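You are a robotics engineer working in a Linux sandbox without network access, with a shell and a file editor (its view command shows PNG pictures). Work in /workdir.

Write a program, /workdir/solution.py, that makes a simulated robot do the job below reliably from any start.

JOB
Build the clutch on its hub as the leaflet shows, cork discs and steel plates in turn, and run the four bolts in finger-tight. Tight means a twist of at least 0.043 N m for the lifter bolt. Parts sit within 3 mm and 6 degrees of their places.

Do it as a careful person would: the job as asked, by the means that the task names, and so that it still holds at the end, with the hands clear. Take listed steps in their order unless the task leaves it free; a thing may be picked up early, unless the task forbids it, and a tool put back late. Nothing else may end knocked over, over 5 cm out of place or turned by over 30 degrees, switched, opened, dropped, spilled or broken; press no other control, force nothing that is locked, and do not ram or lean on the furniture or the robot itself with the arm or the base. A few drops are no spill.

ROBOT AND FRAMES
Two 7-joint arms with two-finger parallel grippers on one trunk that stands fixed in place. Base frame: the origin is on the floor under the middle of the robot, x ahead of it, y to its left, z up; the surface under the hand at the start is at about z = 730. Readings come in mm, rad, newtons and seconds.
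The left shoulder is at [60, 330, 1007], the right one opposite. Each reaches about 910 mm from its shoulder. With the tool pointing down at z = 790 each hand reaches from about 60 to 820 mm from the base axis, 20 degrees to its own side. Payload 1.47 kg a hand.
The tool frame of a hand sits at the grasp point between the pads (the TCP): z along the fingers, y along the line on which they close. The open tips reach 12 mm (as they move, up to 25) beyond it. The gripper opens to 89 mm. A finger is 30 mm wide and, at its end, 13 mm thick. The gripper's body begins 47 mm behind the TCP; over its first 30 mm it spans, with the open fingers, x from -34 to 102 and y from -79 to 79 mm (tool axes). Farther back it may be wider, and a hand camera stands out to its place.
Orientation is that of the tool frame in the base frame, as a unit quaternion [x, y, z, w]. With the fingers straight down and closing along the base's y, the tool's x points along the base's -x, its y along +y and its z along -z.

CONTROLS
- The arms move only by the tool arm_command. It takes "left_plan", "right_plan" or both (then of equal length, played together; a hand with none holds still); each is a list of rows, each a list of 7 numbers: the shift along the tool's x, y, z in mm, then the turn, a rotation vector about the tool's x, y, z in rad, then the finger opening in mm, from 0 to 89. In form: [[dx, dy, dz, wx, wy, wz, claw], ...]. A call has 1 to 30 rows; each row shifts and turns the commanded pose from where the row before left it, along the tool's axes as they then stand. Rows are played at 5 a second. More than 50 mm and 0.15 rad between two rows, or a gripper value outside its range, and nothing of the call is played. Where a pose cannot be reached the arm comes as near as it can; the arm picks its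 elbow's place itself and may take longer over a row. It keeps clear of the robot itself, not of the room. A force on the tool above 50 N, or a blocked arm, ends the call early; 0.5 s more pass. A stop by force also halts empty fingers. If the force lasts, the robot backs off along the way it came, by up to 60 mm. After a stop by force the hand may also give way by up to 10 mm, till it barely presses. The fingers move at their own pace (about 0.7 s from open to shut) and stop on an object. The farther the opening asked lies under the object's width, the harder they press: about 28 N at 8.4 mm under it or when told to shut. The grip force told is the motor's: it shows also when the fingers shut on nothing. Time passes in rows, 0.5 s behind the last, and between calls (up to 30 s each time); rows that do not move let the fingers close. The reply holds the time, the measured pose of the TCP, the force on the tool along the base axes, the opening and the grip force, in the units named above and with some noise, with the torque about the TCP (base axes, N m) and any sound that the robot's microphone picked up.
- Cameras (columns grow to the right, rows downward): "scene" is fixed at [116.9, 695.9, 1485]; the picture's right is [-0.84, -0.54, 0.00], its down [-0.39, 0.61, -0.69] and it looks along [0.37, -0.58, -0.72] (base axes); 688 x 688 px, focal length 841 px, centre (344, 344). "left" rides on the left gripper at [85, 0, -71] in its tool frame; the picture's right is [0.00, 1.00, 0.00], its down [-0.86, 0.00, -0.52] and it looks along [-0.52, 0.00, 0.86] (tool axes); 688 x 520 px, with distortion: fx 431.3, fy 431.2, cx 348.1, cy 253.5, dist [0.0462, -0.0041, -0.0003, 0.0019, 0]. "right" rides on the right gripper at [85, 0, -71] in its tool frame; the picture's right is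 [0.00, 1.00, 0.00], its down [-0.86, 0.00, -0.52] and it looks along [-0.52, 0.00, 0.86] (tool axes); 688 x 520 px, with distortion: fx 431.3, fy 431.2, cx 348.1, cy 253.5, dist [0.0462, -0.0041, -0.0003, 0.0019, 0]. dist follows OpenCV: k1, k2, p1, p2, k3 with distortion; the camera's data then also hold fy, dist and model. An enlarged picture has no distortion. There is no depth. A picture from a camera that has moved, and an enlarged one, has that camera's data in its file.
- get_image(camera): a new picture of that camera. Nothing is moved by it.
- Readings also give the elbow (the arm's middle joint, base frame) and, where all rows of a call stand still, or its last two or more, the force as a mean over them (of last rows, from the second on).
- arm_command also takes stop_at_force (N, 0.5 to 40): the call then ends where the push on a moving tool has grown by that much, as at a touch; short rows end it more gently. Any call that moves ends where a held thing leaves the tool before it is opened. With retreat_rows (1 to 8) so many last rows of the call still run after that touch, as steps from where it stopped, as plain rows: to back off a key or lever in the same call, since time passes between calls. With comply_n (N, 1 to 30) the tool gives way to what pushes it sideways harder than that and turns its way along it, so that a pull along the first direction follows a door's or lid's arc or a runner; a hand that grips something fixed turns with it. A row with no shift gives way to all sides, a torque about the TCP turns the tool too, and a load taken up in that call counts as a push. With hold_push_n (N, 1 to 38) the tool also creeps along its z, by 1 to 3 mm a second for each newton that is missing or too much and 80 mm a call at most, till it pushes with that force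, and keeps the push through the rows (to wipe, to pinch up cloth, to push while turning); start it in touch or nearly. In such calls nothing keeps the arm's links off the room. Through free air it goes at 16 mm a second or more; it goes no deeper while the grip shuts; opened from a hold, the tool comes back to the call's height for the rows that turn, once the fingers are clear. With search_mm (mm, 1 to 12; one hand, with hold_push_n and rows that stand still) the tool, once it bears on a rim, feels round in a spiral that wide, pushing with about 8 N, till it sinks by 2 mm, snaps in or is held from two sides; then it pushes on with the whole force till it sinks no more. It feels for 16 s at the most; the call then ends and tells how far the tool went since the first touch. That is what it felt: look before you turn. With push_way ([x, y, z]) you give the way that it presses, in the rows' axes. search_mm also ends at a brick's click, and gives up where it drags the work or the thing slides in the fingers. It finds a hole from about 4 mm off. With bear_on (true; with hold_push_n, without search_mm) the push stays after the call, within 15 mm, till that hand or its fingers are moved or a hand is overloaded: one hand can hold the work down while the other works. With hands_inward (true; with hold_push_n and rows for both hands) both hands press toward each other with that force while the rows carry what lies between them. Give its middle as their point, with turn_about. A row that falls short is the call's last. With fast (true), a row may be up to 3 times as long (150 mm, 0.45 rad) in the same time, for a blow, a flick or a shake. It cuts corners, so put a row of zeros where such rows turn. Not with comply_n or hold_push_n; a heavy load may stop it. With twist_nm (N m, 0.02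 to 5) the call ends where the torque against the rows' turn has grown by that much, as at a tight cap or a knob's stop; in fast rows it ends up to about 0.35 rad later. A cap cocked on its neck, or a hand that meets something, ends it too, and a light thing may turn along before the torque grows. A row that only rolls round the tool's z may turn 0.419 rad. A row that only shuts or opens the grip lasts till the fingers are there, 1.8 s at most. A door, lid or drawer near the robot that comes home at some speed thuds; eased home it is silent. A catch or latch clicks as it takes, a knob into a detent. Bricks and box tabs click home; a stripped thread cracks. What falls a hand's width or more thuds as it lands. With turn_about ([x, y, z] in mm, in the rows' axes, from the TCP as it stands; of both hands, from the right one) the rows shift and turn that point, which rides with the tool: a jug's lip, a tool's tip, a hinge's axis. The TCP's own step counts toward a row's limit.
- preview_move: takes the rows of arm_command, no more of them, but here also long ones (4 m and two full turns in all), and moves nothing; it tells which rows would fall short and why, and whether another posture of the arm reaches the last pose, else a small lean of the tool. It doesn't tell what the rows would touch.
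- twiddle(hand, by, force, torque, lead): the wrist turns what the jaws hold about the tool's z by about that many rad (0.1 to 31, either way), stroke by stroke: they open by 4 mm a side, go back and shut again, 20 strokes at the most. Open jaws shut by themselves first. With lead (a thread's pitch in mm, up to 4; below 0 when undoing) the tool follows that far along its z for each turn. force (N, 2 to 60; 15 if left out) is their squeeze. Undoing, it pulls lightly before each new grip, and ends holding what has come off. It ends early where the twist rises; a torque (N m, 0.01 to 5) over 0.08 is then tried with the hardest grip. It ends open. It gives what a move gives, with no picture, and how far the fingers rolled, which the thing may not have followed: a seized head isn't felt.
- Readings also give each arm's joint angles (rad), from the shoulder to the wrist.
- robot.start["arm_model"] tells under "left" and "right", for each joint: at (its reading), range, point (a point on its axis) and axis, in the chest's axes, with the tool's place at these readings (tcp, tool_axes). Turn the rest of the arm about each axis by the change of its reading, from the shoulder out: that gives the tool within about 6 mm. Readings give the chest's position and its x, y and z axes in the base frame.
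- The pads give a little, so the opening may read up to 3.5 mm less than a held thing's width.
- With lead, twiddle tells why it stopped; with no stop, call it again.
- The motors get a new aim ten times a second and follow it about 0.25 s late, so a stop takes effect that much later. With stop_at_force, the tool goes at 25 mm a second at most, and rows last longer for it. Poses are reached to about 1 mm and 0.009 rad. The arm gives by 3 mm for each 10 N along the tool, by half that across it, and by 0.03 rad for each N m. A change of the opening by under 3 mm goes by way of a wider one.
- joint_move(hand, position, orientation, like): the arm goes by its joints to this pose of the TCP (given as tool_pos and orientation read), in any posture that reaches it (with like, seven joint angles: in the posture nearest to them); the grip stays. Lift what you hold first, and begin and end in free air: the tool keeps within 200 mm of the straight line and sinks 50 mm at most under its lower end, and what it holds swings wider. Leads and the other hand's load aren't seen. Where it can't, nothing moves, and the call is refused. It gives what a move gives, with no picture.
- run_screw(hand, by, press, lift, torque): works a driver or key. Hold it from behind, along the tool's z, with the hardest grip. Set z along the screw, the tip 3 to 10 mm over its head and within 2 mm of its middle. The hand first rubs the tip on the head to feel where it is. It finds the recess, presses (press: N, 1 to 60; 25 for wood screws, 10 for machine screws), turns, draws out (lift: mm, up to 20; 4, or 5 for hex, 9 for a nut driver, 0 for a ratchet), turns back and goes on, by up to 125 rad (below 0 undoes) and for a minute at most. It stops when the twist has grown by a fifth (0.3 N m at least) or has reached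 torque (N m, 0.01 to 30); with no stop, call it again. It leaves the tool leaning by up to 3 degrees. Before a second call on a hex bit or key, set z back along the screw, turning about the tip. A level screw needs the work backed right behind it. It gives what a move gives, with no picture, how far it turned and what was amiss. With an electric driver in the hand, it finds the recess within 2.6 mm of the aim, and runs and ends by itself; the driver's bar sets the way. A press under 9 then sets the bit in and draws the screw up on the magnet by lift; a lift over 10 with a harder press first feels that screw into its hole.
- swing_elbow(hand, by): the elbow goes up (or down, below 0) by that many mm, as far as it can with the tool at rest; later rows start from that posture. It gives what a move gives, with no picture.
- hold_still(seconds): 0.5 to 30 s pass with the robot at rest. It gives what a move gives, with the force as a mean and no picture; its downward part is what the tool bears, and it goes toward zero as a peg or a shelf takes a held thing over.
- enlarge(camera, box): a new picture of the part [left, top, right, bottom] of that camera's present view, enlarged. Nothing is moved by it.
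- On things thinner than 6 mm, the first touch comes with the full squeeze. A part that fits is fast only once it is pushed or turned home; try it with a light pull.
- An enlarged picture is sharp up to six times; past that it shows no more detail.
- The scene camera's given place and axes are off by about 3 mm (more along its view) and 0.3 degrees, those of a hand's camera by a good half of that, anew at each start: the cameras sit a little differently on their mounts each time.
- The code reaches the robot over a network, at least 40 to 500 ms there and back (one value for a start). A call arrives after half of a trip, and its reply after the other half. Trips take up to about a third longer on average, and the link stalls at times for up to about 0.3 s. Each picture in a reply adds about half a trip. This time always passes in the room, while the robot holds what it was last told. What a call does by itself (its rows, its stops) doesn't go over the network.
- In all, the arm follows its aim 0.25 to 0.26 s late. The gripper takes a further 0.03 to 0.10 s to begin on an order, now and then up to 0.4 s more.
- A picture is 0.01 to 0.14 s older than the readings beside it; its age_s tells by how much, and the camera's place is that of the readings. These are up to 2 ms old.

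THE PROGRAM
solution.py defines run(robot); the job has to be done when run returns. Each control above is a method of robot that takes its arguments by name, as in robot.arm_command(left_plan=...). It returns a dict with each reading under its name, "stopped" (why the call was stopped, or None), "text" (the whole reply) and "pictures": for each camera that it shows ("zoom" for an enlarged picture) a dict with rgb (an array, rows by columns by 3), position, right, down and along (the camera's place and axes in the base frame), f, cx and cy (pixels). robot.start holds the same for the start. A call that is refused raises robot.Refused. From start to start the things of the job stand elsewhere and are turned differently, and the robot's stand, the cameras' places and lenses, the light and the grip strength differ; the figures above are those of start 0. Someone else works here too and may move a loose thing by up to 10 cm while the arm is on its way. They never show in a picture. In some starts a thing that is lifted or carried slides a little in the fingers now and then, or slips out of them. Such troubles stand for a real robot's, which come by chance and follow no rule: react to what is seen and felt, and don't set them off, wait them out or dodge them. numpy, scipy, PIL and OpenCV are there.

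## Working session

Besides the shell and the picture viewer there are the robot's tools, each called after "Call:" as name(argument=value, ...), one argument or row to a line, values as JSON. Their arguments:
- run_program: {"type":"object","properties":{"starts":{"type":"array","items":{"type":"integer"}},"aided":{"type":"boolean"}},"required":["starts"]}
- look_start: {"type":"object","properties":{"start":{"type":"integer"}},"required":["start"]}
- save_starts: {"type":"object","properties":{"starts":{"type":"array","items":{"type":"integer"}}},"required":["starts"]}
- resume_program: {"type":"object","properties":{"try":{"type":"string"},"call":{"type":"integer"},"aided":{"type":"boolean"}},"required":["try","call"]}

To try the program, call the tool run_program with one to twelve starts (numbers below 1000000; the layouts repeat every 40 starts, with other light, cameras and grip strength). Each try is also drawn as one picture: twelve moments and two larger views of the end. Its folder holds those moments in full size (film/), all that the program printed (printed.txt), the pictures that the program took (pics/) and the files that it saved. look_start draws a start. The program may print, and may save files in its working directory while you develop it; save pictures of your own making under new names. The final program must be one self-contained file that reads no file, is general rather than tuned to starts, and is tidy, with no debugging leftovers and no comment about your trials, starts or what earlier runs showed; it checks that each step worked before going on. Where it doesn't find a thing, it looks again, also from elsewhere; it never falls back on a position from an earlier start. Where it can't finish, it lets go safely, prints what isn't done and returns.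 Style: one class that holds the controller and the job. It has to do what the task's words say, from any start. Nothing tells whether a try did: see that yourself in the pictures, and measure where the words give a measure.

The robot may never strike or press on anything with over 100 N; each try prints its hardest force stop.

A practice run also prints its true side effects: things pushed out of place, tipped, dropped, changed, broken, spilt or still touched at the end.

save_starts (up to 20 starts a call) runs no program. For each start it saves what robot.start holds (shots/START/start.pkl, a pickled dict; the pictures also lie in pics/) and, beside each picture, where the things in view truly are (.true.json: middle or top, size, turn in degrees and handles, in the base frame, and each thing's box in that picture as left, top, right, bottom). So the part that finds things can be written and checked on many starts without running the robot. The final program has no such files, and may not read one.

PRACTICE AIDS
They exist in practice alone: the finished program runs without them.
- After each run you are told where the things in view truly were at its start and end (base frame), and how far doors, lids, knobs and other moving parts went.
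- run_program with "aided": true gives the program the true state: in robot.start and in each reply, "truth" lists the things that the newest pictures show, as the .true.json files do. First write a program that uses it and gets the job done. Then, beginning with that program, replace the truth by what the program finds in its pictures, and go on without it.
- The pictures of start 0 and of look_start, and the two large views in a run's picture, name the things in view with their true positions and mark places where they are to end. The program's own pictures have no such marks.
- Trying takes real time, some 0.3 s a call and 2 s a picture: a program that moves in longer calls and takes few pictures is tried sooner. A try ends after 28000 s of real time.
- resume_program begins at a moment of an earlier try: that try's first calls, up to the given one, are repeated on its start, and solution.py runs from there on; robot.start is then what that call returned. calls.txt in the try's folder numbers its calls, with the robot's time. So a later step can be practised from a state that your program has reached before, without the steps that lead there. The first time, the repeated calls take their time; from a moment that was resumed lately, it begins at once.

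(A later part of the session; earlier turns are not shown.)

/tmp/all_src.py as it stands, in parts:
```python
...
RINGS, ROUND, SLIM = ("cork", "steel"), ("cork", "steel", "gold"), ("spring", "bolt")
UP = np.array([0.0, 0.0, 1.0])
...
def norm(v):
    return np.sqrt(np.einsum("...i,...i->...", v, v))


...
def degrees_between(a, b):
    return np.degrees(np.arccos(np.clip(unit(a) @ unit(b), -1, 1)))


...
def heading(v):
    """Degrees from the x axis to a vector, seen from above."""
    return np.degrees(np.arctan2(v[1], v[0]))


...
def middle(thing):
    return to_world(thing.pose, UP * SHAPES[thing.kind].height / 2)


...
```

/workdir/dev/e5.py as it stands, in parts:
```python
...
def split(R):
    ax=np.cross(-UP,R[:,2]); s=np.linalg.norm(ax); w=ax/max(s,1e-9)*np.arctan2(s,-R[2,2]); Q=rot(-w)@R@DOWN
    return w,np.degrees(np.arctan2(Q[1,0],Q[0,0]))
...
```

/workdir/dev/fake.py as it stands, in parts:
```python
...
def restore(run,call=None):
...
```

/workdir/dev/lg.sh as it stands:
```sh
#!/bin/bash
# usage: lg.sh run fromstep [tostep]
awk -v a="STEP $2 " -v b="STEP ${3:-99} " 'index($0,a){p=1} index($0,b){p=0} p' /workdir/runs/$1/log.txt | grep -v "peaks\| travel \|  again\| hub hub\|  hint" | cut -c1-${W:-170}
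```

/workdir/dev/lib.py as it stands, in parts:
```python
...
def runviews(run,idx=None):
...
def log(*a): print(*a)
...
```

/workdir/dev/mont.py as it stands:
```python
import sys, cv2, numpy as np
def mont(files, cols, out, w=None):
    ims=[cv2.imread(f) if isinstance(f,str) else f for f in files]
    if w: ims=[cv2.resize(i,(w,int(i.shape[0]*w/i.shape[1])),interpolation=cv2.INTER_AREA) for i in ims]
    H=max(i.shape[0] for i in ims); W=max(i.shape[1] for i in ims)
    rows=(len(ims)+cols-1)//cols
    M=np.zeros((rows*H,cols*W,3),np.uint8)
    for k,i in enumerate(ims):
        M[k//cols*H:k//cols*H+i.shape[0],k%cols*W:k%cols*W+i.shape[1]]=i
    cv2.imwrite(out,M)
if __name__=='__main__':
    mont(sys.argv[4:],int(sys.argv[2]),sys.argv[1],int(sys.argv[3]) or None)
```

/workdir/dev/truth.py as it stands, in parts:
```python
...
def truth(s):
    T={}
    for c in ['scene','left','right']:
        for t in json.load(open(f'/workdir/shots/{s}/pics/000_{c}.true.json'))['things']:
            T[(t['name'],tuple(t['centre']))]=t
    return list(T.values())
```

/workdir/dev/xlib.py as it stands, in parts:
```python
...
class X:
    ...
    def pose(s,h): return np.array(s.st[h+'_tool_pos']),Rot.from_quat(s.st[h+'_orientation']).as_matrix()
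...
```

```bash
cd /workdir; W=150 dev/lg.sh 060_start53 2 9 | grep "STEP\|RESULT\|MISFIT\|LOST" | head -20; W=150 dev/lg.sh 060_start46 3  | grep -v "inspect\|turns\|carry\|load sc\|shoved\|miss" | head -60
```

```text
[158/108] STEP 2 cork 198.7 cpu 76 wall 485 {'joint_move': 34.4, 'arm_command': 26.5, 'enlarge': 161.2}
[182/118] RESULT cork [ 429.26 -125.37  770.74] tilt 1.3 yaw -30.2 sc 0.72 [-0.37 -0.66 31.27] for [ 0.    0.   30.24] hub 0.69
[182/118] STEP 3 steel 233.6 cpu 81 wall 525 {'joint_move': 39.3, 'arm_command': 38.7, 'enlarge': 175.8}
[217/132] RESULT steel [ 430.92 -125.07  772.45] tilt 0.2 yaw 59.9 sc 0.73 [ 0.54  0.26 32.83] for [ 0.    0.   32.46] hub 0.63
[217/132] STEP 4 cork 284.1 cpu 87 wall 577 {'joint_move': 46.6, 'arm_command': 55.4, 'enlarge': 193.4}
[241/142] RESULT cork [ 430.12 -125.14  774.5 ] tilt 0.9 yaw -30.3 sc 0.76 [ 0.41  0.07 35.  ] for [ 0.    0.   34.68] hub 0.77
[241/142] STEP 5 steel 317.0 cpu 92 wall 618 {'joint_move': 50.5, 'arm_command': 67.7, 'enlarge': 208.2}
[266/152] RESULT steel [ 430.41 -125.69  776.54] tilt 0.3 yaw 29.9 sc 0.69 [ 0.35 -0.52 37.29] for [ 0.   0.  36.9] hub 0.61
[266/152] STEP 6 cork 351.9 cpu 97 wall 660 {'joint_move': 55.2, 'arm_command': 80.4, 'enlarge': 221.1}
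[288/159] RESULT cork [ 431.37 -124.86  778.5 ] tilt 0.7 yaw -120.3 sc 0.76 [ 0.9  -0.   39.26] for [ 0.    0.   39.12] hub 0.81
[288/159] STEP 7 gold 388.5 cpu 101 wall 695 {'joint_move': 61.1, 'arm_command': 92.5, 'enlarge': 230.7}
[312/167] RESULT gold [ 429.39 -125.41  781.07] tilt 0.6 yaw -0.1 sc 0.60 [-0.44 -0.18 41.22] for [ 0.   0.  41.8] hub 0.74
[312/167] STEP 8 spring 426.8 cpu 106 wall 748 {'joint_move': 68.3, 'arm_command': 112.0, 'enlarge': 241.5}
[365/191] RESULT spring [ 445.71 -110.67  794.45] tilt 4.2 yaw -30.2 sc 0.59 [15.61 14.86 55.48] for [14.85 14.85 46.  ] hub 0.57
[365/191] MISFIT [0.76 9.48 4.18 0.  ]
[406/214] RESULT spring [ 445.69 -109.89  792.66] tilt 3.7 yaw -90.2 sc 0.69 [15.08 14.85 53.17] for [14.85 14.85 46.  ] hub 0.60
[406/214] MISFIT [0.23 7.17 3.48 0.  ]
[444/237] RESULT spring [ 445.3  -110.02  793.45] tilt 1.8 yaw -45.3 sc 0.68 [14.72 15.21 53.92] for [14.85 14.85 46.  ] hub 0.61
[444/237] MISFIT [0.39 7.92 1.86 0.  ]
[485/261] RESULT spring [ 446.09 -110.11  793.6 ] tilt 2.6 yaw -0.0 sc 0.53 [15.76 15.31 53.98] for [14.85 14.85 46.  ] hub 0.59
[201/121] STEP 3 steel 244.3 cpu 73 wall 501 {'joint_move': 46.2, 'arm_command': 48.3, 'enlarge': 162.8}
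[207/125] grip right steel cost 3.3 room 23.9 at [ 722.76 -242.56  742.96] below 6.0 width 11.0 clash -1.2 z [ 0.    0.49 -0.87]
[213/127]   close in [-0.45  1.55 -0.89] depth 6.9 of 6.0 aside 0.5 push -0.2
[214/127]   shut 13.1 19.0 [-0.7, 0.0, 1.9]
[223/132] grip right steel cost 0.0 room 32.2 at [ 724.11 -248.42  743.91] below 4.0 width 13.8 clash -3.5 z [-0.01  0.   -1.  ]
[228/134]   close in [0.18 0.46 0.35] depth 3.7 of 4.0 aside 0.1 push 0.9
[229/134]   shut 15.6 18.6 [0.4, 0.3, 0.1]
[234/135] arm_command STOP stopped in row 7 (right hand): touch
[234/135] PARKED steel [ 710.03 -137.06  741.99] tilt 0.2 yaw 10.8 sc 0.00
[243/140] grip right steel cost 3.0 room 27.5 at [ 665.98 -144.45  740.6 ] below 4.0 width 13.8 clash -4.8 z [-0.02  0.11 -0.99]
[249/142]   close in [-0.15 -0.16  0.2 ] depth 3.8 of 4.0 aside 0.2 push 0.3
[250/142]   shut 15.6 18.6 [-0.3, -0.5, 0.2]
[254/143] arm_command STOP stopped in row 8 (right hand): touch
[254/143] PARKED steel [ 710.48 -135.65  741.73] tilt 0.3 yaw 7.2 sc 0.00
[263/148] grip left steel cost 5.0 room 21.6 at [ 667.91 -152.93  739.58] below 6.0 width 11.0 clash -3.8 z [ 0.18 -0.36 -0.92]
[269/150]   close in [-0.02  0.44 -1.38] depth 7.4 of 6.0 aside 0.1 push -1.5
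[272/151]   close in [ 0.9   0.31 -0.34] depth 6.4 of 6.0 aside 0.9 push 1.0
[273/151]   shut 14.0 22.4 [-0.9, -0.6, 0.3]
[283/157] grip left steel cost 5.0 room 21.6 at [714.31 -91.95 745.45] below 6.0 width 11.0 clash -8.0 z [ 0.48  0.03 -0.88]
[289/159]   close in [ 1.34 -0.16  0.25] depth 5.7 of 6.0 aside 0.0 push 0.7
[290/159]   shut 14.2 19.6 [0.2, -1.3, 0.4]
[299/164] grip left steel cost 5.4 room 18.3 at [736.49 -98.15 743.69] below 6.0 width 11.0 clash -6.9 z [ 0.38 -0.2  -0.9 ]
[305/166]   close in [-0.31 -0.29  0.51] depth 5.5 of 6.0 aside 0.4 push 0.4
[306/166]   shut 14.1 20.8 [-0.6, -0.6, 0.1]
[316/172] grip left steel cost 5.5 room 18.2 at [ 664.26 -127.34  742.43] below 6.0 width 11.0 clash -6.3 z [-0.1  -0.61 -0.78]
[322/174]   close in [ 0.22 -0.41 -1.46] depth 7.4 of 6.0 aside 0.3 push 0.1
[323/174]   shut 14.0 20.9 [-0.7, -1.0, 0.4]
[332/179] grip left steel cost 5.5 room 14.3 at [693.07 -91.69 746.04] below 6.0 width 11.0 clash -8.7 z [ 0.64  0.35 -0.68]
[339/181]   close in [ 0.49 -0.74  1.88] depth 4.0 of 6.0 aside 0.6 push 3.7
[340/181]   shut 13.6 22.1 [1.9, -0.6, 2.9]
[351/187] grip left steel cost 5.8 room 15.5 at [ 748.79 -116.77  742.07] below 6.0 width 11.0 clash -6.2 z [ 0.25 -0.57 -0.78]
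[357/189]   close in [-1.47 -1.06 -0.71] depth 6.6 of 6.0 aside 1.8 push 1.5
[358/189]   shut 13.9 22.5 [-0.5, -1.8, 3.3]
[368/195] grip right steel cost 6.2 room 16.7 at [724.48 -92.85 745.77] below 4.0 width 13.8 clash -8.9 z [-0.02  0.12 -0.99]
[373/197]   close in [ 0.19  0.4  -0.13] depth 4.2 of 4.0 aside 0.4 push 0.7
[374/197]   shut 16.0 19.6 [-0.2, 0.0, 0.9]
[383/202] grip right steel cost 6.4 room 22.9 at [ 744.55 -147.83  739.15] below 4.0 width 13.8 clash -2.2 z [-0.01  0.13 -0.99]
[389/204]   close in [-0.35 -0.13 -0.92] depth 4.9 of 4.0 aside 0.2 push 0.7
[390/204]   shut 16.0 21.2 [0.9, 0.1, 0.7]
[399/209] grip left steel cost 5.0 room 16.7 at [ 661.48 -143.81  740.15] below 6.0 width 11.0 clash -4.2 z [ 0.2  -0.58 -0.79]
[405/211]   close in [ 0.34 -0.4   0.09] depth 5.9 of 6.0 aside 0.2 push -0.4
[406/211]   shut 14.1 21.7 [0.9, -1.1, 0.3]
[414/215] grip right star cost 3.8 room 0.8 at [ 568.94 -277.3   745.69] below 2.0 width 46.4 clash -7.2 z [ 0.03  0.04 -1.  ]
[420/217]   close in [ 0.57  0.87 -0.07] depth 2.1 of 2.0 aside 1.0 push 0.3
[421/217]   shut 46.9 22.7 [0.8, -0.2, 0.1]
[425/218] arm_command STOP stopped in row 7 (right hand): touch
[425/218] PARKED star [ 727.67 -311.91  741.91] tilt 0.1 yaw -25.9 sc 0.00
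[433/222] grip left steel cost 5.0 room 24.2 at [ 591.49 -188.89  743.54] below 6.0 width 11.0 clash -1.8 z [ 0.5   0.12 -0.86]
[439/224]   close in [ 0.12 -0.06  0.64] depth 5.4 of 6.0 aside 0.1 push 0.0
[440/224]   shut 11.3 13.9 [-0.1, -0.2, 0.8]
[450/227] RESULT steel [531.47 -24.65 771.82] tilt 0.1 yaw 0.0 sc 0.78 [ 0.7   0.61 32.17] for [ 0.    0.   32.46] hub 0.74
[450/227] STEP 4 cork 577.8 cpu 123 wall 962 {'joint_move': 121.7, 'arm_command': 172.9, 'enlarge': 297.2}
[454/230] GONE bolt [750.57  62.6  734.85] tilt 0.5 yaw -14.3 sc 0.54
[455/231] grip left cork cost 0.0 room 22.7 at [627.1   83.72 738.85] below 4.5 width 19.7 clash -0.3 z [-0.    0.11 -0.99]
[460/233]   close in [ 0.99 -0.8  -0.03] depth 4.4 of 4.5 aside 0.5 push 0.4
[461/233]   shut 19.6 22.8 [0.1, -0.2, 0.7]
[471/236] RESULT cork [530.61 -25.   774.  ] tilt 1.1 yaw -0.4 sc 0.69 [ 0.71 -0.22 35.38] for [ 0.    0.   34.68] hub 0.66
[471/236] STEP 5 steel 605.0 cpu 128 wall 1015 {'joint_move': 126.2, 'arm_command': 192.9, 'enlarge': 310.1}
[477/240] grip left steel cost 9.0 room 17.0 at [ 659.72 -145.17  740.09] below 6.0 width 11.0 clash -4.3 z [ 0.19 -0.59 -0.78]
[483/242]   close in [-0.33  0.03 -0.37] depth 6.4 of 6.0 aside 0.3 push -0.9
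```

```bash
cd /workdir; grep -A3 "^\[329/180\] grip" runs/060_start41/log.txt | cut -c1-150;  grep -A3 "^\[438/212\] grip" runs/060_start63/log.txt | cut -c1-150; grep -A3 "^\[459/231\] grip" runs/060_start49/log.txt | cut -c1-150; grep -A4 "^\[512/248\] grip\|^\[636/312\] grip" runs/060_start52/log.txt | cut -c1-150;grep -A4 "^\[506/235\] grip" runs/060_start60/log.txt | cut -c1-150; W=190 dev/lg.sh 060_start53 8 | head -24; cd dev; python3 - <<'EOF'
from lib import *
ims=[]
for run,p in (('060_start41',181),('060_start63',213),('060_start49',232),('060_start52',249),('060_start52',313),('060_start60',236),('060_start52',274),('060_start52',338)):
    ims.append(runviews(run,[p])[p].rgb[...,::-1].copy())
mont(ims,4,'/workdir/view/a.png',450)
EOF
```

```text
[329/180] grip left spring cost 4.5 room 3.5 at [551.01  39.27 754.19] below 4.5 width 16.0 clash -19.7 z [-0. -0. -1.]
[330/180] travel left 1 [553.6   48.93 790.06] [ 30.  32.   0. 104.  -0.  44. -75.]
[333/181]   again spring [551.07  39.23 738.19] tilt 0.4 yaw -0.2 sc 0.00 moved [0. 0. 0.]
[334/181] travel left 0 [ 550.  470. 1250.] [-21. -21.  -0. 111.  20.  49. -29.]
[438/212] grip right bolt cost 4.0 room 5.6 at [394.59 -85.44 757.02] below 3.5 width 10.5 clash -23.3 z [ 0. -0. -1.]
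[439/212] travel right 0 [392.41 -95.17 793.75] [ 35.   7.  -0. 142.  -0.  31. -42.]
[441/213]   again bolt [394.64 -85.46 738.52] tilt 0.2 yaw -12.0 sc 0.00 moved [0. 0. 0.]
[442/213] travel right 0 [ 550. -318. 1250.] [  2. -26.   0. 116.  -2.  45.   3.]
[459/231] grip left spring cost 4.0 room 5.9 at [456.31  41.14 753.86] below 4.5 width 16.0 clash -19.4 z [-0. -0. -1.]
[460/231] travel left 1 [461.31  49.8  789.74] [ 35.  19.   0. 124.   0.  37. -85.]
[463/232]   again spring [456.46  41.   737.86] tilt 1.1 yaw -59.9 sc 0.00 moved [0. 0. 0.]
[464/232] travel left 0 [457.14  92.03 902.04] [ 24.  -2.  -0. 133.  30.  43. -88.]
[512/248] grip right star cost 1.3 room 35.9 at [494.14 -20.91 736.68] below 2.0 width 46.4 clash 0.1 z [-0.    0.01 -1.  ]
[513/248] travel right 0 [494.15 -21.27 773.27] [ 35.  28.   0. 114.   1.  38. -31.]
[515/249]   again star [494.02 -22.35 734.02] tilt 3.0 yaw -26.9 sc 0.41 moved [-0.12 -1.46 -0.17]
[517/250]   again star [494.22 -21.35 732.8 ] tilt 3.4 yaw -27.4 sc 0.39 moved [ 0.19  1.   -1.21]
[518/250] travel right 0 [469.14 -68.6  887.93] [ 31.  -1.  -0. 138.  26.  25. -52.]
--
[636/312] grip right star cost 7.3 room 0.4 at [ 478.35 -177.23  807.9 ] below 3.5 width 46.4 clash -74.7 z [ 0.22 -0.05 -0.97]
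[637/312] travel right 0 [ 483.01 -176.02  846.16] [ 21.   2.   0. 141. -16.  27.  38.]
[639/313]   again star [ 477.88 -175.87  807.17] tilt 3.3 yaw -93.3 sc 0.37 moved [-0.38  1.45  1.78]
[640/313] travel right 0 [ 425.98 -178.95  959.31] [ 26. -27.   0. 151. -16.  37.  37.]
[642/313] inspect right [ 478.4  -177.18  809.24] 250.0 (90, 75, 62)
[506/235] grip left spring cost 2.2 room 5.6 at [ 244.24 -227.93  744.84] below 7.0 width 16.0 clash -8.4 z [-0.25 -0.43 -0.87]
[506/235] travel right 0 [ 550. -420. 1250.] [-14. -24.  -0. 114.  14.  47. -19.]
[508/235] travel left 1 [ 245.68 -225.44  782.82] [  67.   30.    0.  113.   56.   29. -101.]
[511/236]   again spring [ 244.27 -228.21  728.79] tilt 0.3 yaw -30.2 sc 0.01 moved [ 0.07 -0.24 -0.05]
[512/236] travel left 0 [ 550.  470. 1250.] [-21. -21.  -0. 111.  20.  49. -28.]
[312/167] STEP 8 spring 426.8 cpu 106 wall 748 {'joint_move': 68.3, 'arm_command': 112.0, 'enlarge': 241.5}
[313/167] inspect right [ 421.03 -148.44  746.  ] 210 (33, 40)
[317/171] SHOVE left spring [ 416.41 -159.87  739.23] tilt 0.7 yaw 15.0 sc 0.73 rel [-13.72 -34.8   12.23] way [ 0.77 -0.64  0.  ] 49.0 z [ 0.57  0.68 -0.45] cost 5.8
[325/173]   shoved [ 37.54 -31.5    0.  ]
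[327/173] RISE left [ 75.  85.  -8.  23. -45. 108.  31.]
[330/173] inspect right [ 450.19 -188.26  750.23] 250.0 (90, 75, 62)
[336/178] inspect right [ 453.15 -185.56  748.75] 250.0 (90, 75, 62)
[341/183] grip right spring cost 5.1 room 3.1 at [ 452.89 -184.57  753.29] below 4.5 width 16.0 clash -5.1 z [-0.04  0.17 -0.98]
[347/185]   close in [-0.37  0.95  0.47] depth 4.0 of 4.5 aside 0.1 push 1.2
[348/185]   shut 16.1 25.9 [-0.2, 0.3, 0.9]
[350/186]   load sc 0.71 slid [-0.48  0.07 -0.62 -0.02  0.16  0.2 ] opening 16.1 25.8
[350/186] turns [(15.3, 60.1), (15.4, 60.1), (15.5, 60.1), (15.5, 60.1)]
[350/186] carry right [ 457.48 -114.1   860.22]
[353/187]   load sc 0.64 slid [-0.04  0.01 -0.22 -0.08 -0.73  0.05] opening 16.1 25.7
[353/187]   miss [ 2.28  0.14 -0.62 -0.03  0.71  0.05] hub [-1.94 -0.58  0.6 ] sc 0.45 F [-0.2, -0.6, 0.6]
[355/188]   load sc 0.66 slid [ 0.04 -0.05 -0.08  0.15 -0.15 -0.  ] opening 16.1 25.5
[355/188]   miss [ 1.07  0.09 -0.83  0.18  0.03  0.11] hub [-2.49  0.23  0.64] sc 0.41 F [-1.0, 0.0, -0.6]
[357/189]   load sc 0.65 slid [-0.01 -0.08  0.03  0.21  0.08 -0.03] opening 16.1 25.7
[357/189]   miss [ 1.08 -0.15 -1.21  0.27 -0.14 -0.05] hub [-1.85  0.38  0.52] sc 0.42 F [0.5, -0.6, -0.4]
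[359/190]   load sc 0.63 slid [ 0.13  0.23  0.05 -0.59  0.51  0.12] opening 16.1 25.6
[359/190]   miss [ 0.4  -0.87 -0.99 -0.77 -0.46 -0.  ] hub [-2.76  0.66  0.65] sc 0.41 F [0.3, 0.4, 0.6]
[360/190]   sank 13.1 of 13.5 [1.5, -0.2, 0.4]
[365/191] RESULT spring [ 445.71 -110.67  794.45] tilt 4.2 yaw -30.2 sc 0.59 [15.61 14.86 55.48] for [14.85 14.85 46.  ] hub 0.57
[365/191] MISFIT [0.76 9.48 4.18 0.  ]
```

View /workdir/view/a.png

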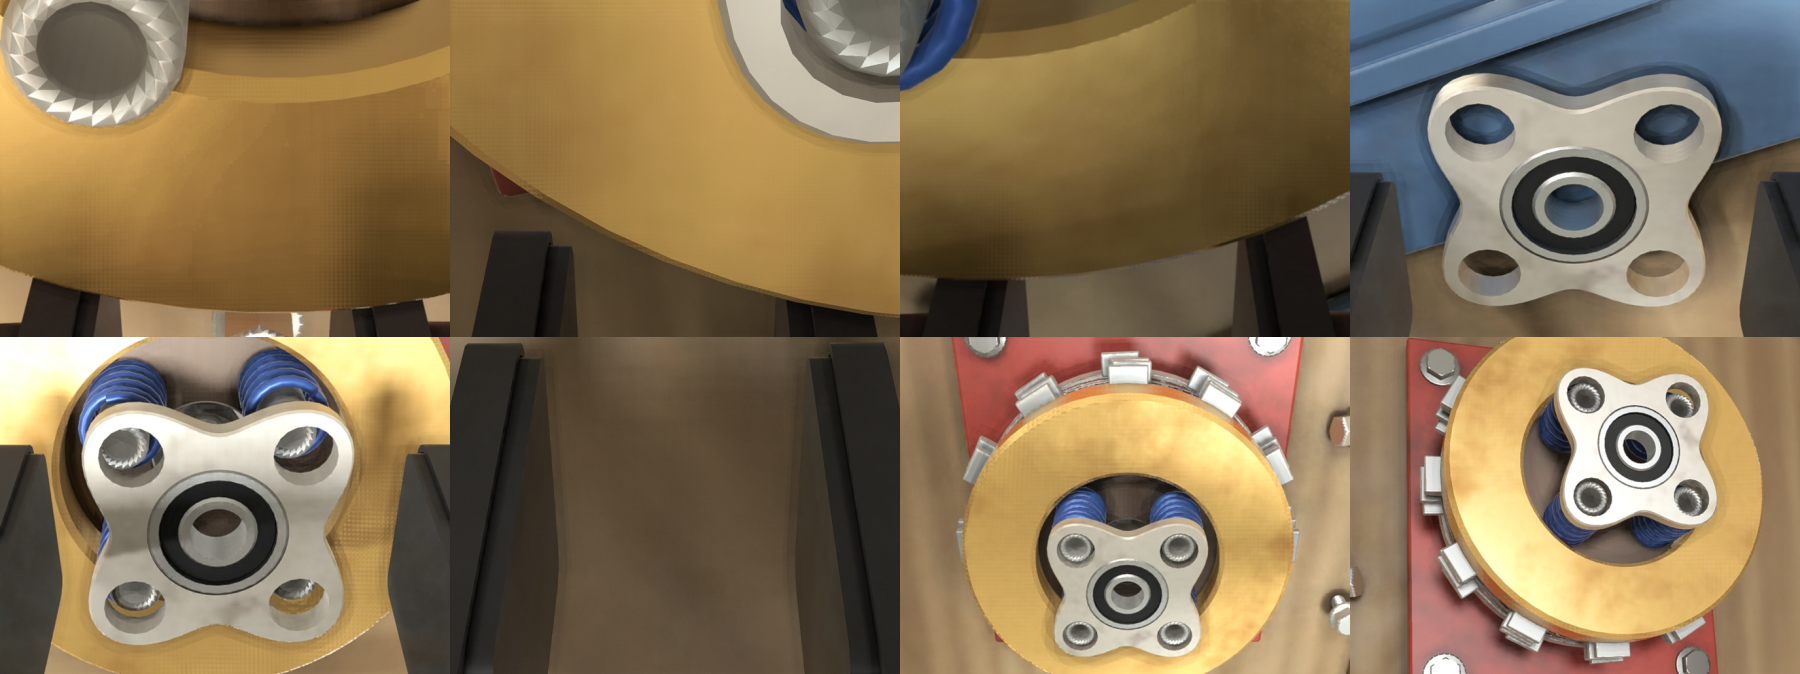

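```bash
cd /workdir/dev; python3 - <<'EOF'
from fake import *
import re,truth
runs={int(r.split('start')[1])%40:os.path.basename(r) for r in sorted(glob.glob('/workdir/runs/058*')+glob.glob('/workdir/runs/060*'))}
for s in range(40):
    T=truth.truth(s); hub=[t for t in T if 'hub' in t['name']]
    out=[]
    if s in runs:
        L=open(f'/workdir/runs/{runs[s]}/log.txt').read().split('\n'); n=int([l for l in L if 'STEP 0' in l][0][1:].split('/')[0])
        c=restore(runs[s],n+1); h=c.hub.pose[0]
        P=[(t.kind[0],middle(t),degrees_between(t.pose[1][:,2],UP),heading(t.pose[1][:,2])) for t in c.loose if t.kind in SLIM]
    else:
        h=np.array(hub[0]['centre']) if hub else np.zeros(3); P=[]
        for t in T:
            if 'spring' in t['name'] or 'lifter' in t['name']:
                p=np.array(t['centre'])
                if not any(norm(p-q[1])<3 for q in P): P.append(('s' if 'spring' in t['name'] else 'b',p,90 if p[2]<739.5 else -1,0))
    for k,p,tilt,hd in P:
        r=p-h; d=norm(r[:2])
        lie=20<tilt<160; ud=tilt>160 and k=='b'
        if d<75 or lie or ud or p[0]<290 or p[0]>790: out.append('%s%s(%d,%d)%s'%(k,'L%d'%hd if lie else 'U' if ud else '',r[0],r[1],'r%d'%d if d<75 else ''))
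    print(s,'S' if s in runs else 't',h[:2].round().astype(int),len(P),' '.join(out))
EOF
```

```text
0 t [0 0] 7 
1 S [530 -25] 8 sL-1(79,-54) s(-22,39)r45 bU(-10,-32)r33
2 S [530 -25] 7 b(268,-223) bL-89(177,-111)
3 S [380 -75] 8 bU(-38,-101) b(19,-37)r42
4 S [430 -25] 8 
5 S [430 -75] 8 
6 S [530 -25] 7 sL90(-8,89) b(-23,-60)r65 s(15,-35)r38
7 S [480 -75] 7 s(19,46)r50
8 S [ 381 -125] 8 sL0(79,-5) b(11,-47)r48 bL165(61,3)r61
9 S [430 -25] 8 sL0(79,38) s(-20,34)r39 s(20,31)r37 b(-54,-5)r54
10 S [380 -75] 8 s(12,37)r39 s(-45,-10)r46
11 S [380 -75] 8 b(-103,-12) bL-95(-43,119) s(1,39)r39 b(14,-42)r44
12 S [ 480 -175] 8 b(27,40)r48
13 S [ 430 -125] 8 b(58,-34)r68 sL-179(245,79) s(-13,-34)r37
14 S [ 430 -125] 8 sL0(85,0) s(-43,41)r60
15 S [430 -25] 8 bU(33,11)r35
16 S [330 -25] 8 s(-99,24) sL68(112,-108) b(-106,72) b(-104,269) s(-44,13)r46
17 S [380 -75] 7 b(-98,-3) s(-6,42)r43
18 S [380 -74] 7 
19 S [480 -75] 8 sL-2(80,-58) s(22,-30)r38
20 S [ 330 -125] 8 s(-84,-103) b(36,-51)r63 bL168(77,-72) sL0(77,29) s(-93,35)
21 S [530 -25] 8 s(276,68) s(267,-126) s(-36,-16)r40
22 S [380 -74] 8 b(-110,-34) b(-106,88)
23 S [430 -24] 8 bU(-90,32) bL171(102,-12) b(-34,-61)r70
24 S [430 -25] 8 s(-32,-38)r50
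25 t [0 0] 7 sL0(561,-37)
26 t [0 0] 7 sL0(402,60) sL0(445,76) bL0(495,-135) bL0(591,-75) b(227,-3)
27 t [0 0] 7 s(845,38) b(844,-58)
28 t [0 0] 7 sL0(615,-44)
29 t [0 0] 7 b(235,-80) b(237,25)
30 t [0 0] 7 b(287,71)
31 t [0 0] 7 
32 t [0 0] 7 bL0(420,-189)
33 t [0 0] 6 s(235,-39) sL0(409,-150)
34 t [0 0] 7 bL0(580,107) bL0(705,81)
35 t [0 0] 7 s(800,-169) sL0(649,-86) s(791,108) b(843,260)
36 t [0 0] 7 s(283,-45) b(287,6)
37 t [0 0] 7 s(237,55) b(224,18) b(289,40)
38 t [0 0] 7 s(282,-121) b(286,-38)
39 t [0 0] 7 s(276,69) s(280,-24) bL0(389,8)
```

```bash
cd /workdir; wc -l src/*; cat src/a_base.py src/b_shapes.py
```

```text
   109 src/a_base.py
   127 src/b_shapes.py
   268 src/c_fit.py
   117 src/d_hand.py
   190 src/e_room.py
   167 src/f_hint.py
   140 src/m_core.py
   178 src/n_travel.py
   151 src/o_find.py
   265 src/p_handle.py
   266 src/q_job.py
  1978 total
"""Builds a multi-plate clutch on its hub with two arms and their hand cameras.

Lengths are in mm, angles in radians unless a name or a docstring says degrees.
A pose is a pair (position, rotation matrix).
"""
from bisect import bisect
from functools import partial
from itertools import islice, product
from operator import attrgetter, itemgetter
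from types import SimpleNamespace as Record

import cv2
import numpy as np
from scipy.spatial.distance import cdist
from scipy.spatial.transform import Rotation

HANDS = ("left", "right")
RINGS, ROUND, SLIM = ("cork", "steel"), ("cork", "steel", "gold"), ("spring", "bolt")
UP = np.array([0.0, 0.0, 1.0])
FINGERS_DOWN = np.diag([-1.0, 1.0, -1.0])
TABLE = 730.0
BOARD_TOP, RIB_TOP = TABLE + 6, TABLE + 13
CRUISE = TABLE + 115
HOVER = 15.0
RELEASE = 5.5
ROLL = 23.0
FINGER_TIGHT = 0.1
OVERVIEW, CLOSE_VIEW = 390.0, 250.0
LIKELY = 0.4
DRAW_BACK = 45.0
WORK_AREA = np.array([(-140.0, -465.0), (420.0, 520.0)])


# ---------------------------------------------------------------- geometry

def without(things, thing):
    return [other for other in things if other is not thing]


def unit(v):
    v = np.asarray(v, float)
    return v / np.maximum(norm(v), 1e-9)[..., None]


def norm(v):
    return np.sqrt(np.einsum("...i,...i->...", v, v))


def turn(vector):
    """Rotation matrix of a rotation vector."""
    return cv2.Rodrigues(np.array(vector, float))[0]


def turn_of(matrix):
    return cv2.Rodrigues(matrix)[0].ravel()


def about_x(degrees):
    return turn([np.radians(degrees), 0, 0])


def about_y(degrees):
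    return turn([0, np.radians(degrees), 0])


def about_z(degrees):
    return turn([0, 0, np.radians(degrees)])


def swing(start, end):
    """The shortest rotation that takes one direction to another."""
    axis = np.cross(unit(start), unit(end))
    if norm(axis) < 1e-9:
        axis = np.cross(unit(start), [0.6, 0.8, 0.0]) * 1e-8
    return turn(unit(axis * 1e6) * np.arctan2(norm(axis), unit(start) @ unit(end)))


def degrees_between(a, b):
    return np.degrees(np.arccos(np.clip(unit(a) @ unit(b), -1, 1)))


def wrap(value, period=360.0):
    return (value + period / 2) % period - period / 2


def heading(v):
    """Degrees from the x axis to a vector, seen from above."""
    return np.degrees(np.arctan2(v[1], v[0]))


def spoke(degrees):
    a = np.radians(degrees)
    return np.stack([np.cos(a), np.sin(a), 0 * a], -1)


def to_world(pose, points):
    return np.asarray(points, float) @ pose[1].T + pose[0]


def to_local(pose, points):
    return (np.asarray(points, float) - pose[0]) @ pose[1]


def compose(outer, inner):
    return to_world(outer, inner[0]), outer[1] @ inner[1]


def inverse(pose):
    return -pose[1].T @ pose[0], pose[1].T


# ------------------------------------------------------------------ shapes
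# A shape has its origin under its middle and z along its axis. It is a set of
# edge points (place, tangent, normal of the wall, +1 for an upper edge or -1
# for a lower one, 1 if the edge looks the same at any turn about z) and a set
# of tubes (x, y, inner radius, outer radius, bottom, top) that hide edges.

def arc(radius, degrees, centre=(0, 0), hole=False):
    """Points of a circle at the given angles, with the normals of its wall."""
    way = spoke(np.asarray(degrees, float).ravel())
    return way * radius + [*centre, 0], -way if hole else way


def circle(radius, count, centre=(0, 0), hole=False):
    return arc(radius, (np.arange(count) + 0.5) * 360 / count, centre, hole)


def repeated(points, normals, count, first=0.0):
    turns = [about_z(first + 360 / count * k) for k in range(count)]
    flat = [np.c_[np.array(a, float), np.zeros(len(a))] for a in (points, normals)]
    return tuple(np.vstack([a @ t.T for t in turns]) for a in flat)


def edge(contour, z, side=1, is_round=False):
    points, normals = contour
    tags = np.tile([side, is_round], (len(points), 1))
    return np.c_[points + z * UP, np.cross(UP, normals), normals, tags]


def wall(contour, bottom, top, is_round=False):
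    return np.vstack([edge(contour, top, 1, is_round), edge(contour, bottom, -1, is_round)])


def shape(edges, tubes, period, flanks=()):
    tubes = np.array(tubes, float)
    return Record(edges=np.vstack(edges), tubes=tubes, period=period, flanks=flanks,
                  radius=(norm(tubes[:, :2]) + tubes[:, 3]).max(), height=tubes[:, 5].max())


def twelfths(*offsets):
    return np.add.outer(np.arange(12) * 30.0, offsets)


def teeth(root, tip, width):
    """Tips and flanks of twelve square teeth."""
    way, half, middle = np.sign(tip - root), width / 2, (root + tip) / 2
    return repeated([(tip, -half / 2), (tip, half / 2), (middle, -half), (middle, half)],
                    [(way, 0), (way, 0), (0, -1), (0, 1)], 12)


def star_rim():
    half = np.array([(20.4, 5), (22.2, 9), (23.2, 14.3), (22.5, 18.7)])
    slant = spoke(np.array([-25.0, -21, 0, 22]))[:, :2]
    return repeated([(19, 0), *half, (21.1, 21.1), *half[:, ::-1]],
                    [(1, 0), *slant, (0.707, 0.707), *slant[:, ::-1]], 4)


def hub_shape():
    sides = ([(58.6, y) for y in range(-60, 61, 15)], [(x, 68.4) for x in range(-48, 49, 16)])
    edges = [wall(circle(51.8, 60), FLANGE_TOP - 4, FLANGE_TOP, True),
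             edge(circle(36.1, 48), DRUM_TOP, 1, True),
             edge(circle(34.2, 48, hole=True), DRUM_TOP, 1, True),
             edge(repeated(sides[0], [(1, 0)] * len(sides[0]), 2), 0),
             edge(repeated(sides[1], [(0, 1)] * len(sides[1]), 2), 0)]
    edges += [edge(circle(3.15, 12, p, hole=True), POST_TOP) for p in POSTS]
    posts = [(*p, 0, 5, 30, POST_TOP) for p in POSTS]
    tubes = [(0, 0, 0, 51.8, FLANGE_TOP - 4, FLANGE_TOP), (0, 0, 34.2, 36.1, FLANGE_TOP, DRUM_TOP),
             (0, 0, 34.2, 39, FLANGE_TOP, DRUM_TOP - 6), (0, 0, 0, 25, 0, FLANGE_TOP),
             *[(*screw, 0, 7.5, 0, 5.5) for screw in SCREWS]]
    return shape(edges, tubes + posts, 180, [(*p, 5, DRUM_TOP + 2, POST_TOP - 2) for p in POSTS])


def bolt_shape():
    corners = [[*(5.77 * spoke(angle) + z * UP), *UP, *spoke(angle + slant), 0, 0]
               for angle in np.arange(30.0, 360, 60) for z, slant in ((15.5, -25), (16.7, 25), (17.9, -25), (19.1, 25))]
    edges = [edge(circle(4.45, 16), 21, 1, True), wall(circle(7, 28), 13, 14.15, True),
             edge(circle(2.9, 10), 0.4, -1, True), corners,
             edge(repeated([(5, -1.73), (5, 0), (5, 1.73)], [(1, 0)] * 3, 6), 20.4)]
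    return shape(edges, [(0, 0, 0, 3, 0, 13), (0, 0, 0, 7, 13, 14.15), (0, 0, 0, 5.2, 14.15, 20.4)], 60,
                 [(0, 0, 2.8, 1, 12)])


def coil(turns=5.5, end=0.9, rise=2.05, radius=6.8, low=1.08):
    """The middle of a spring's wire; the coils at its ends lie closer."""
    along = np.linspace(0, turns, int(turns * 64))
    heights = np.interp(along, [0, end, turns - end, turns], [low, low + rise, 22 - low - rise, 22 - low])
    return radius * spoke(360 * along) + heights[:, None] * UP


COIL, WIRE = coil(), 1.06
POST = 14.85
POSTS = [(POST, POST), (-POST, -POST), (-POST, POST), (POST, -POST)]
SCREWS = list(product((-48, 48), (-58, 58)))
FLANGE, FLANGE_TOP, DRUM_TOP, POST_TOP = 51.8, 26.0, 51.8, 71.6
BASE_SIZE, BASE_TOP, BOLT_SEAT = np.array([58.6, 68.4]), TABLE + 8, 61.7
STEPS = [*[(RINGS[k % 2], (0, 0, FLANGE_TOP - 0.2 + 2.22 * k)) for k in range(7)], ("gold", (0, 0, 41.8)),
         *[("spring", (*post, 46.0)) for post in POSTS], ("star", (0, 0, 68.2)), *[("bolt", (*post, 68.0)) for post in POSTS]]
NAMES = {"cork": "cork disc", "steel": "steel plate", "gold": "pressure plate", "spring": "spring",
         "star": "star plate", "bolt": "bolt"}
SHAPES = {
    "hub": hub_shape(),
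    "posts": shape([edge(circle(3.15, 24, p, hole=True), POST_TOP) for p in POSTS],
                   [(*p, 0, 5, 30, POST_TOP) for p in POSTS], 90),
    "cork": shape([edge(arc(50.7, twelfths(3.5, 11, 19, 26.5)), 3, 1, True),
                   edge(circle(40.7, 48, hole=True), 3, 1, True),
                   edge(circle(40.05, 48, hole=True), 2.1, 1, True),
                   edge(circle(40.05, 48, hole=True), 0.7, -1, True),
                   edge(teeth(52, 57, 11.2), 2.3)],
                  [(0, 0, 40.1, 51, 0, 3)], 30),
    "steel": shape([wall(circle(51.1, 72), 0, 2, True),
                    wall(arc(40.2, twelfths(8, 15, 22), hole=True), 0, 2, True),
                    edge(teeth(40.2, 37.3, 6.2), 2)],
                   [(0, 0, 40.2, 51.1, 0, 2)], 30),
    "gold": shape([edge(circle(51.5, 60), 13.4, 1, True), edge(circle(52.9, 60), 12, 1, True),
                   edge(circle(52.9, 60), 1, -1, True),
                   edge(circle(29.7, 40, hole=True), 12.6, 1, True),
                   edge(circle(11.3, 20, hole=True), 3.4, 1, True),
                   *[edge(circle(5.5, 12, p, hole=True), 3.4) for p in POSTS]],
                  [(0, 0, 29.3, 53, 0, 12.4), (0, 0, 11.3, 30, 0, 3.4)], 90),
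    "star": shape([wall(star_rim(), 0.4, 4.7),
                   edge(circle(10.45, 28), 7.5, 1, True), edge(circle(7, 20), 7.5, 1, True),
                   *[edge(circle(5.5, 12, p, hole=True), 5) for p in POSTS]],
                  [(0, 0, 5, 13, 0, 7.7), *[(*p, 5.5, 8.5, 0, 5) for p in POSTS]], 90),
    "spring": shape([wall(circle(6.85, 24), 1.8, 20.2, True)], [(0, 0, 5.7, 8, 0, 22)], 360),
    "bolt": bolt_shape(),
}
```

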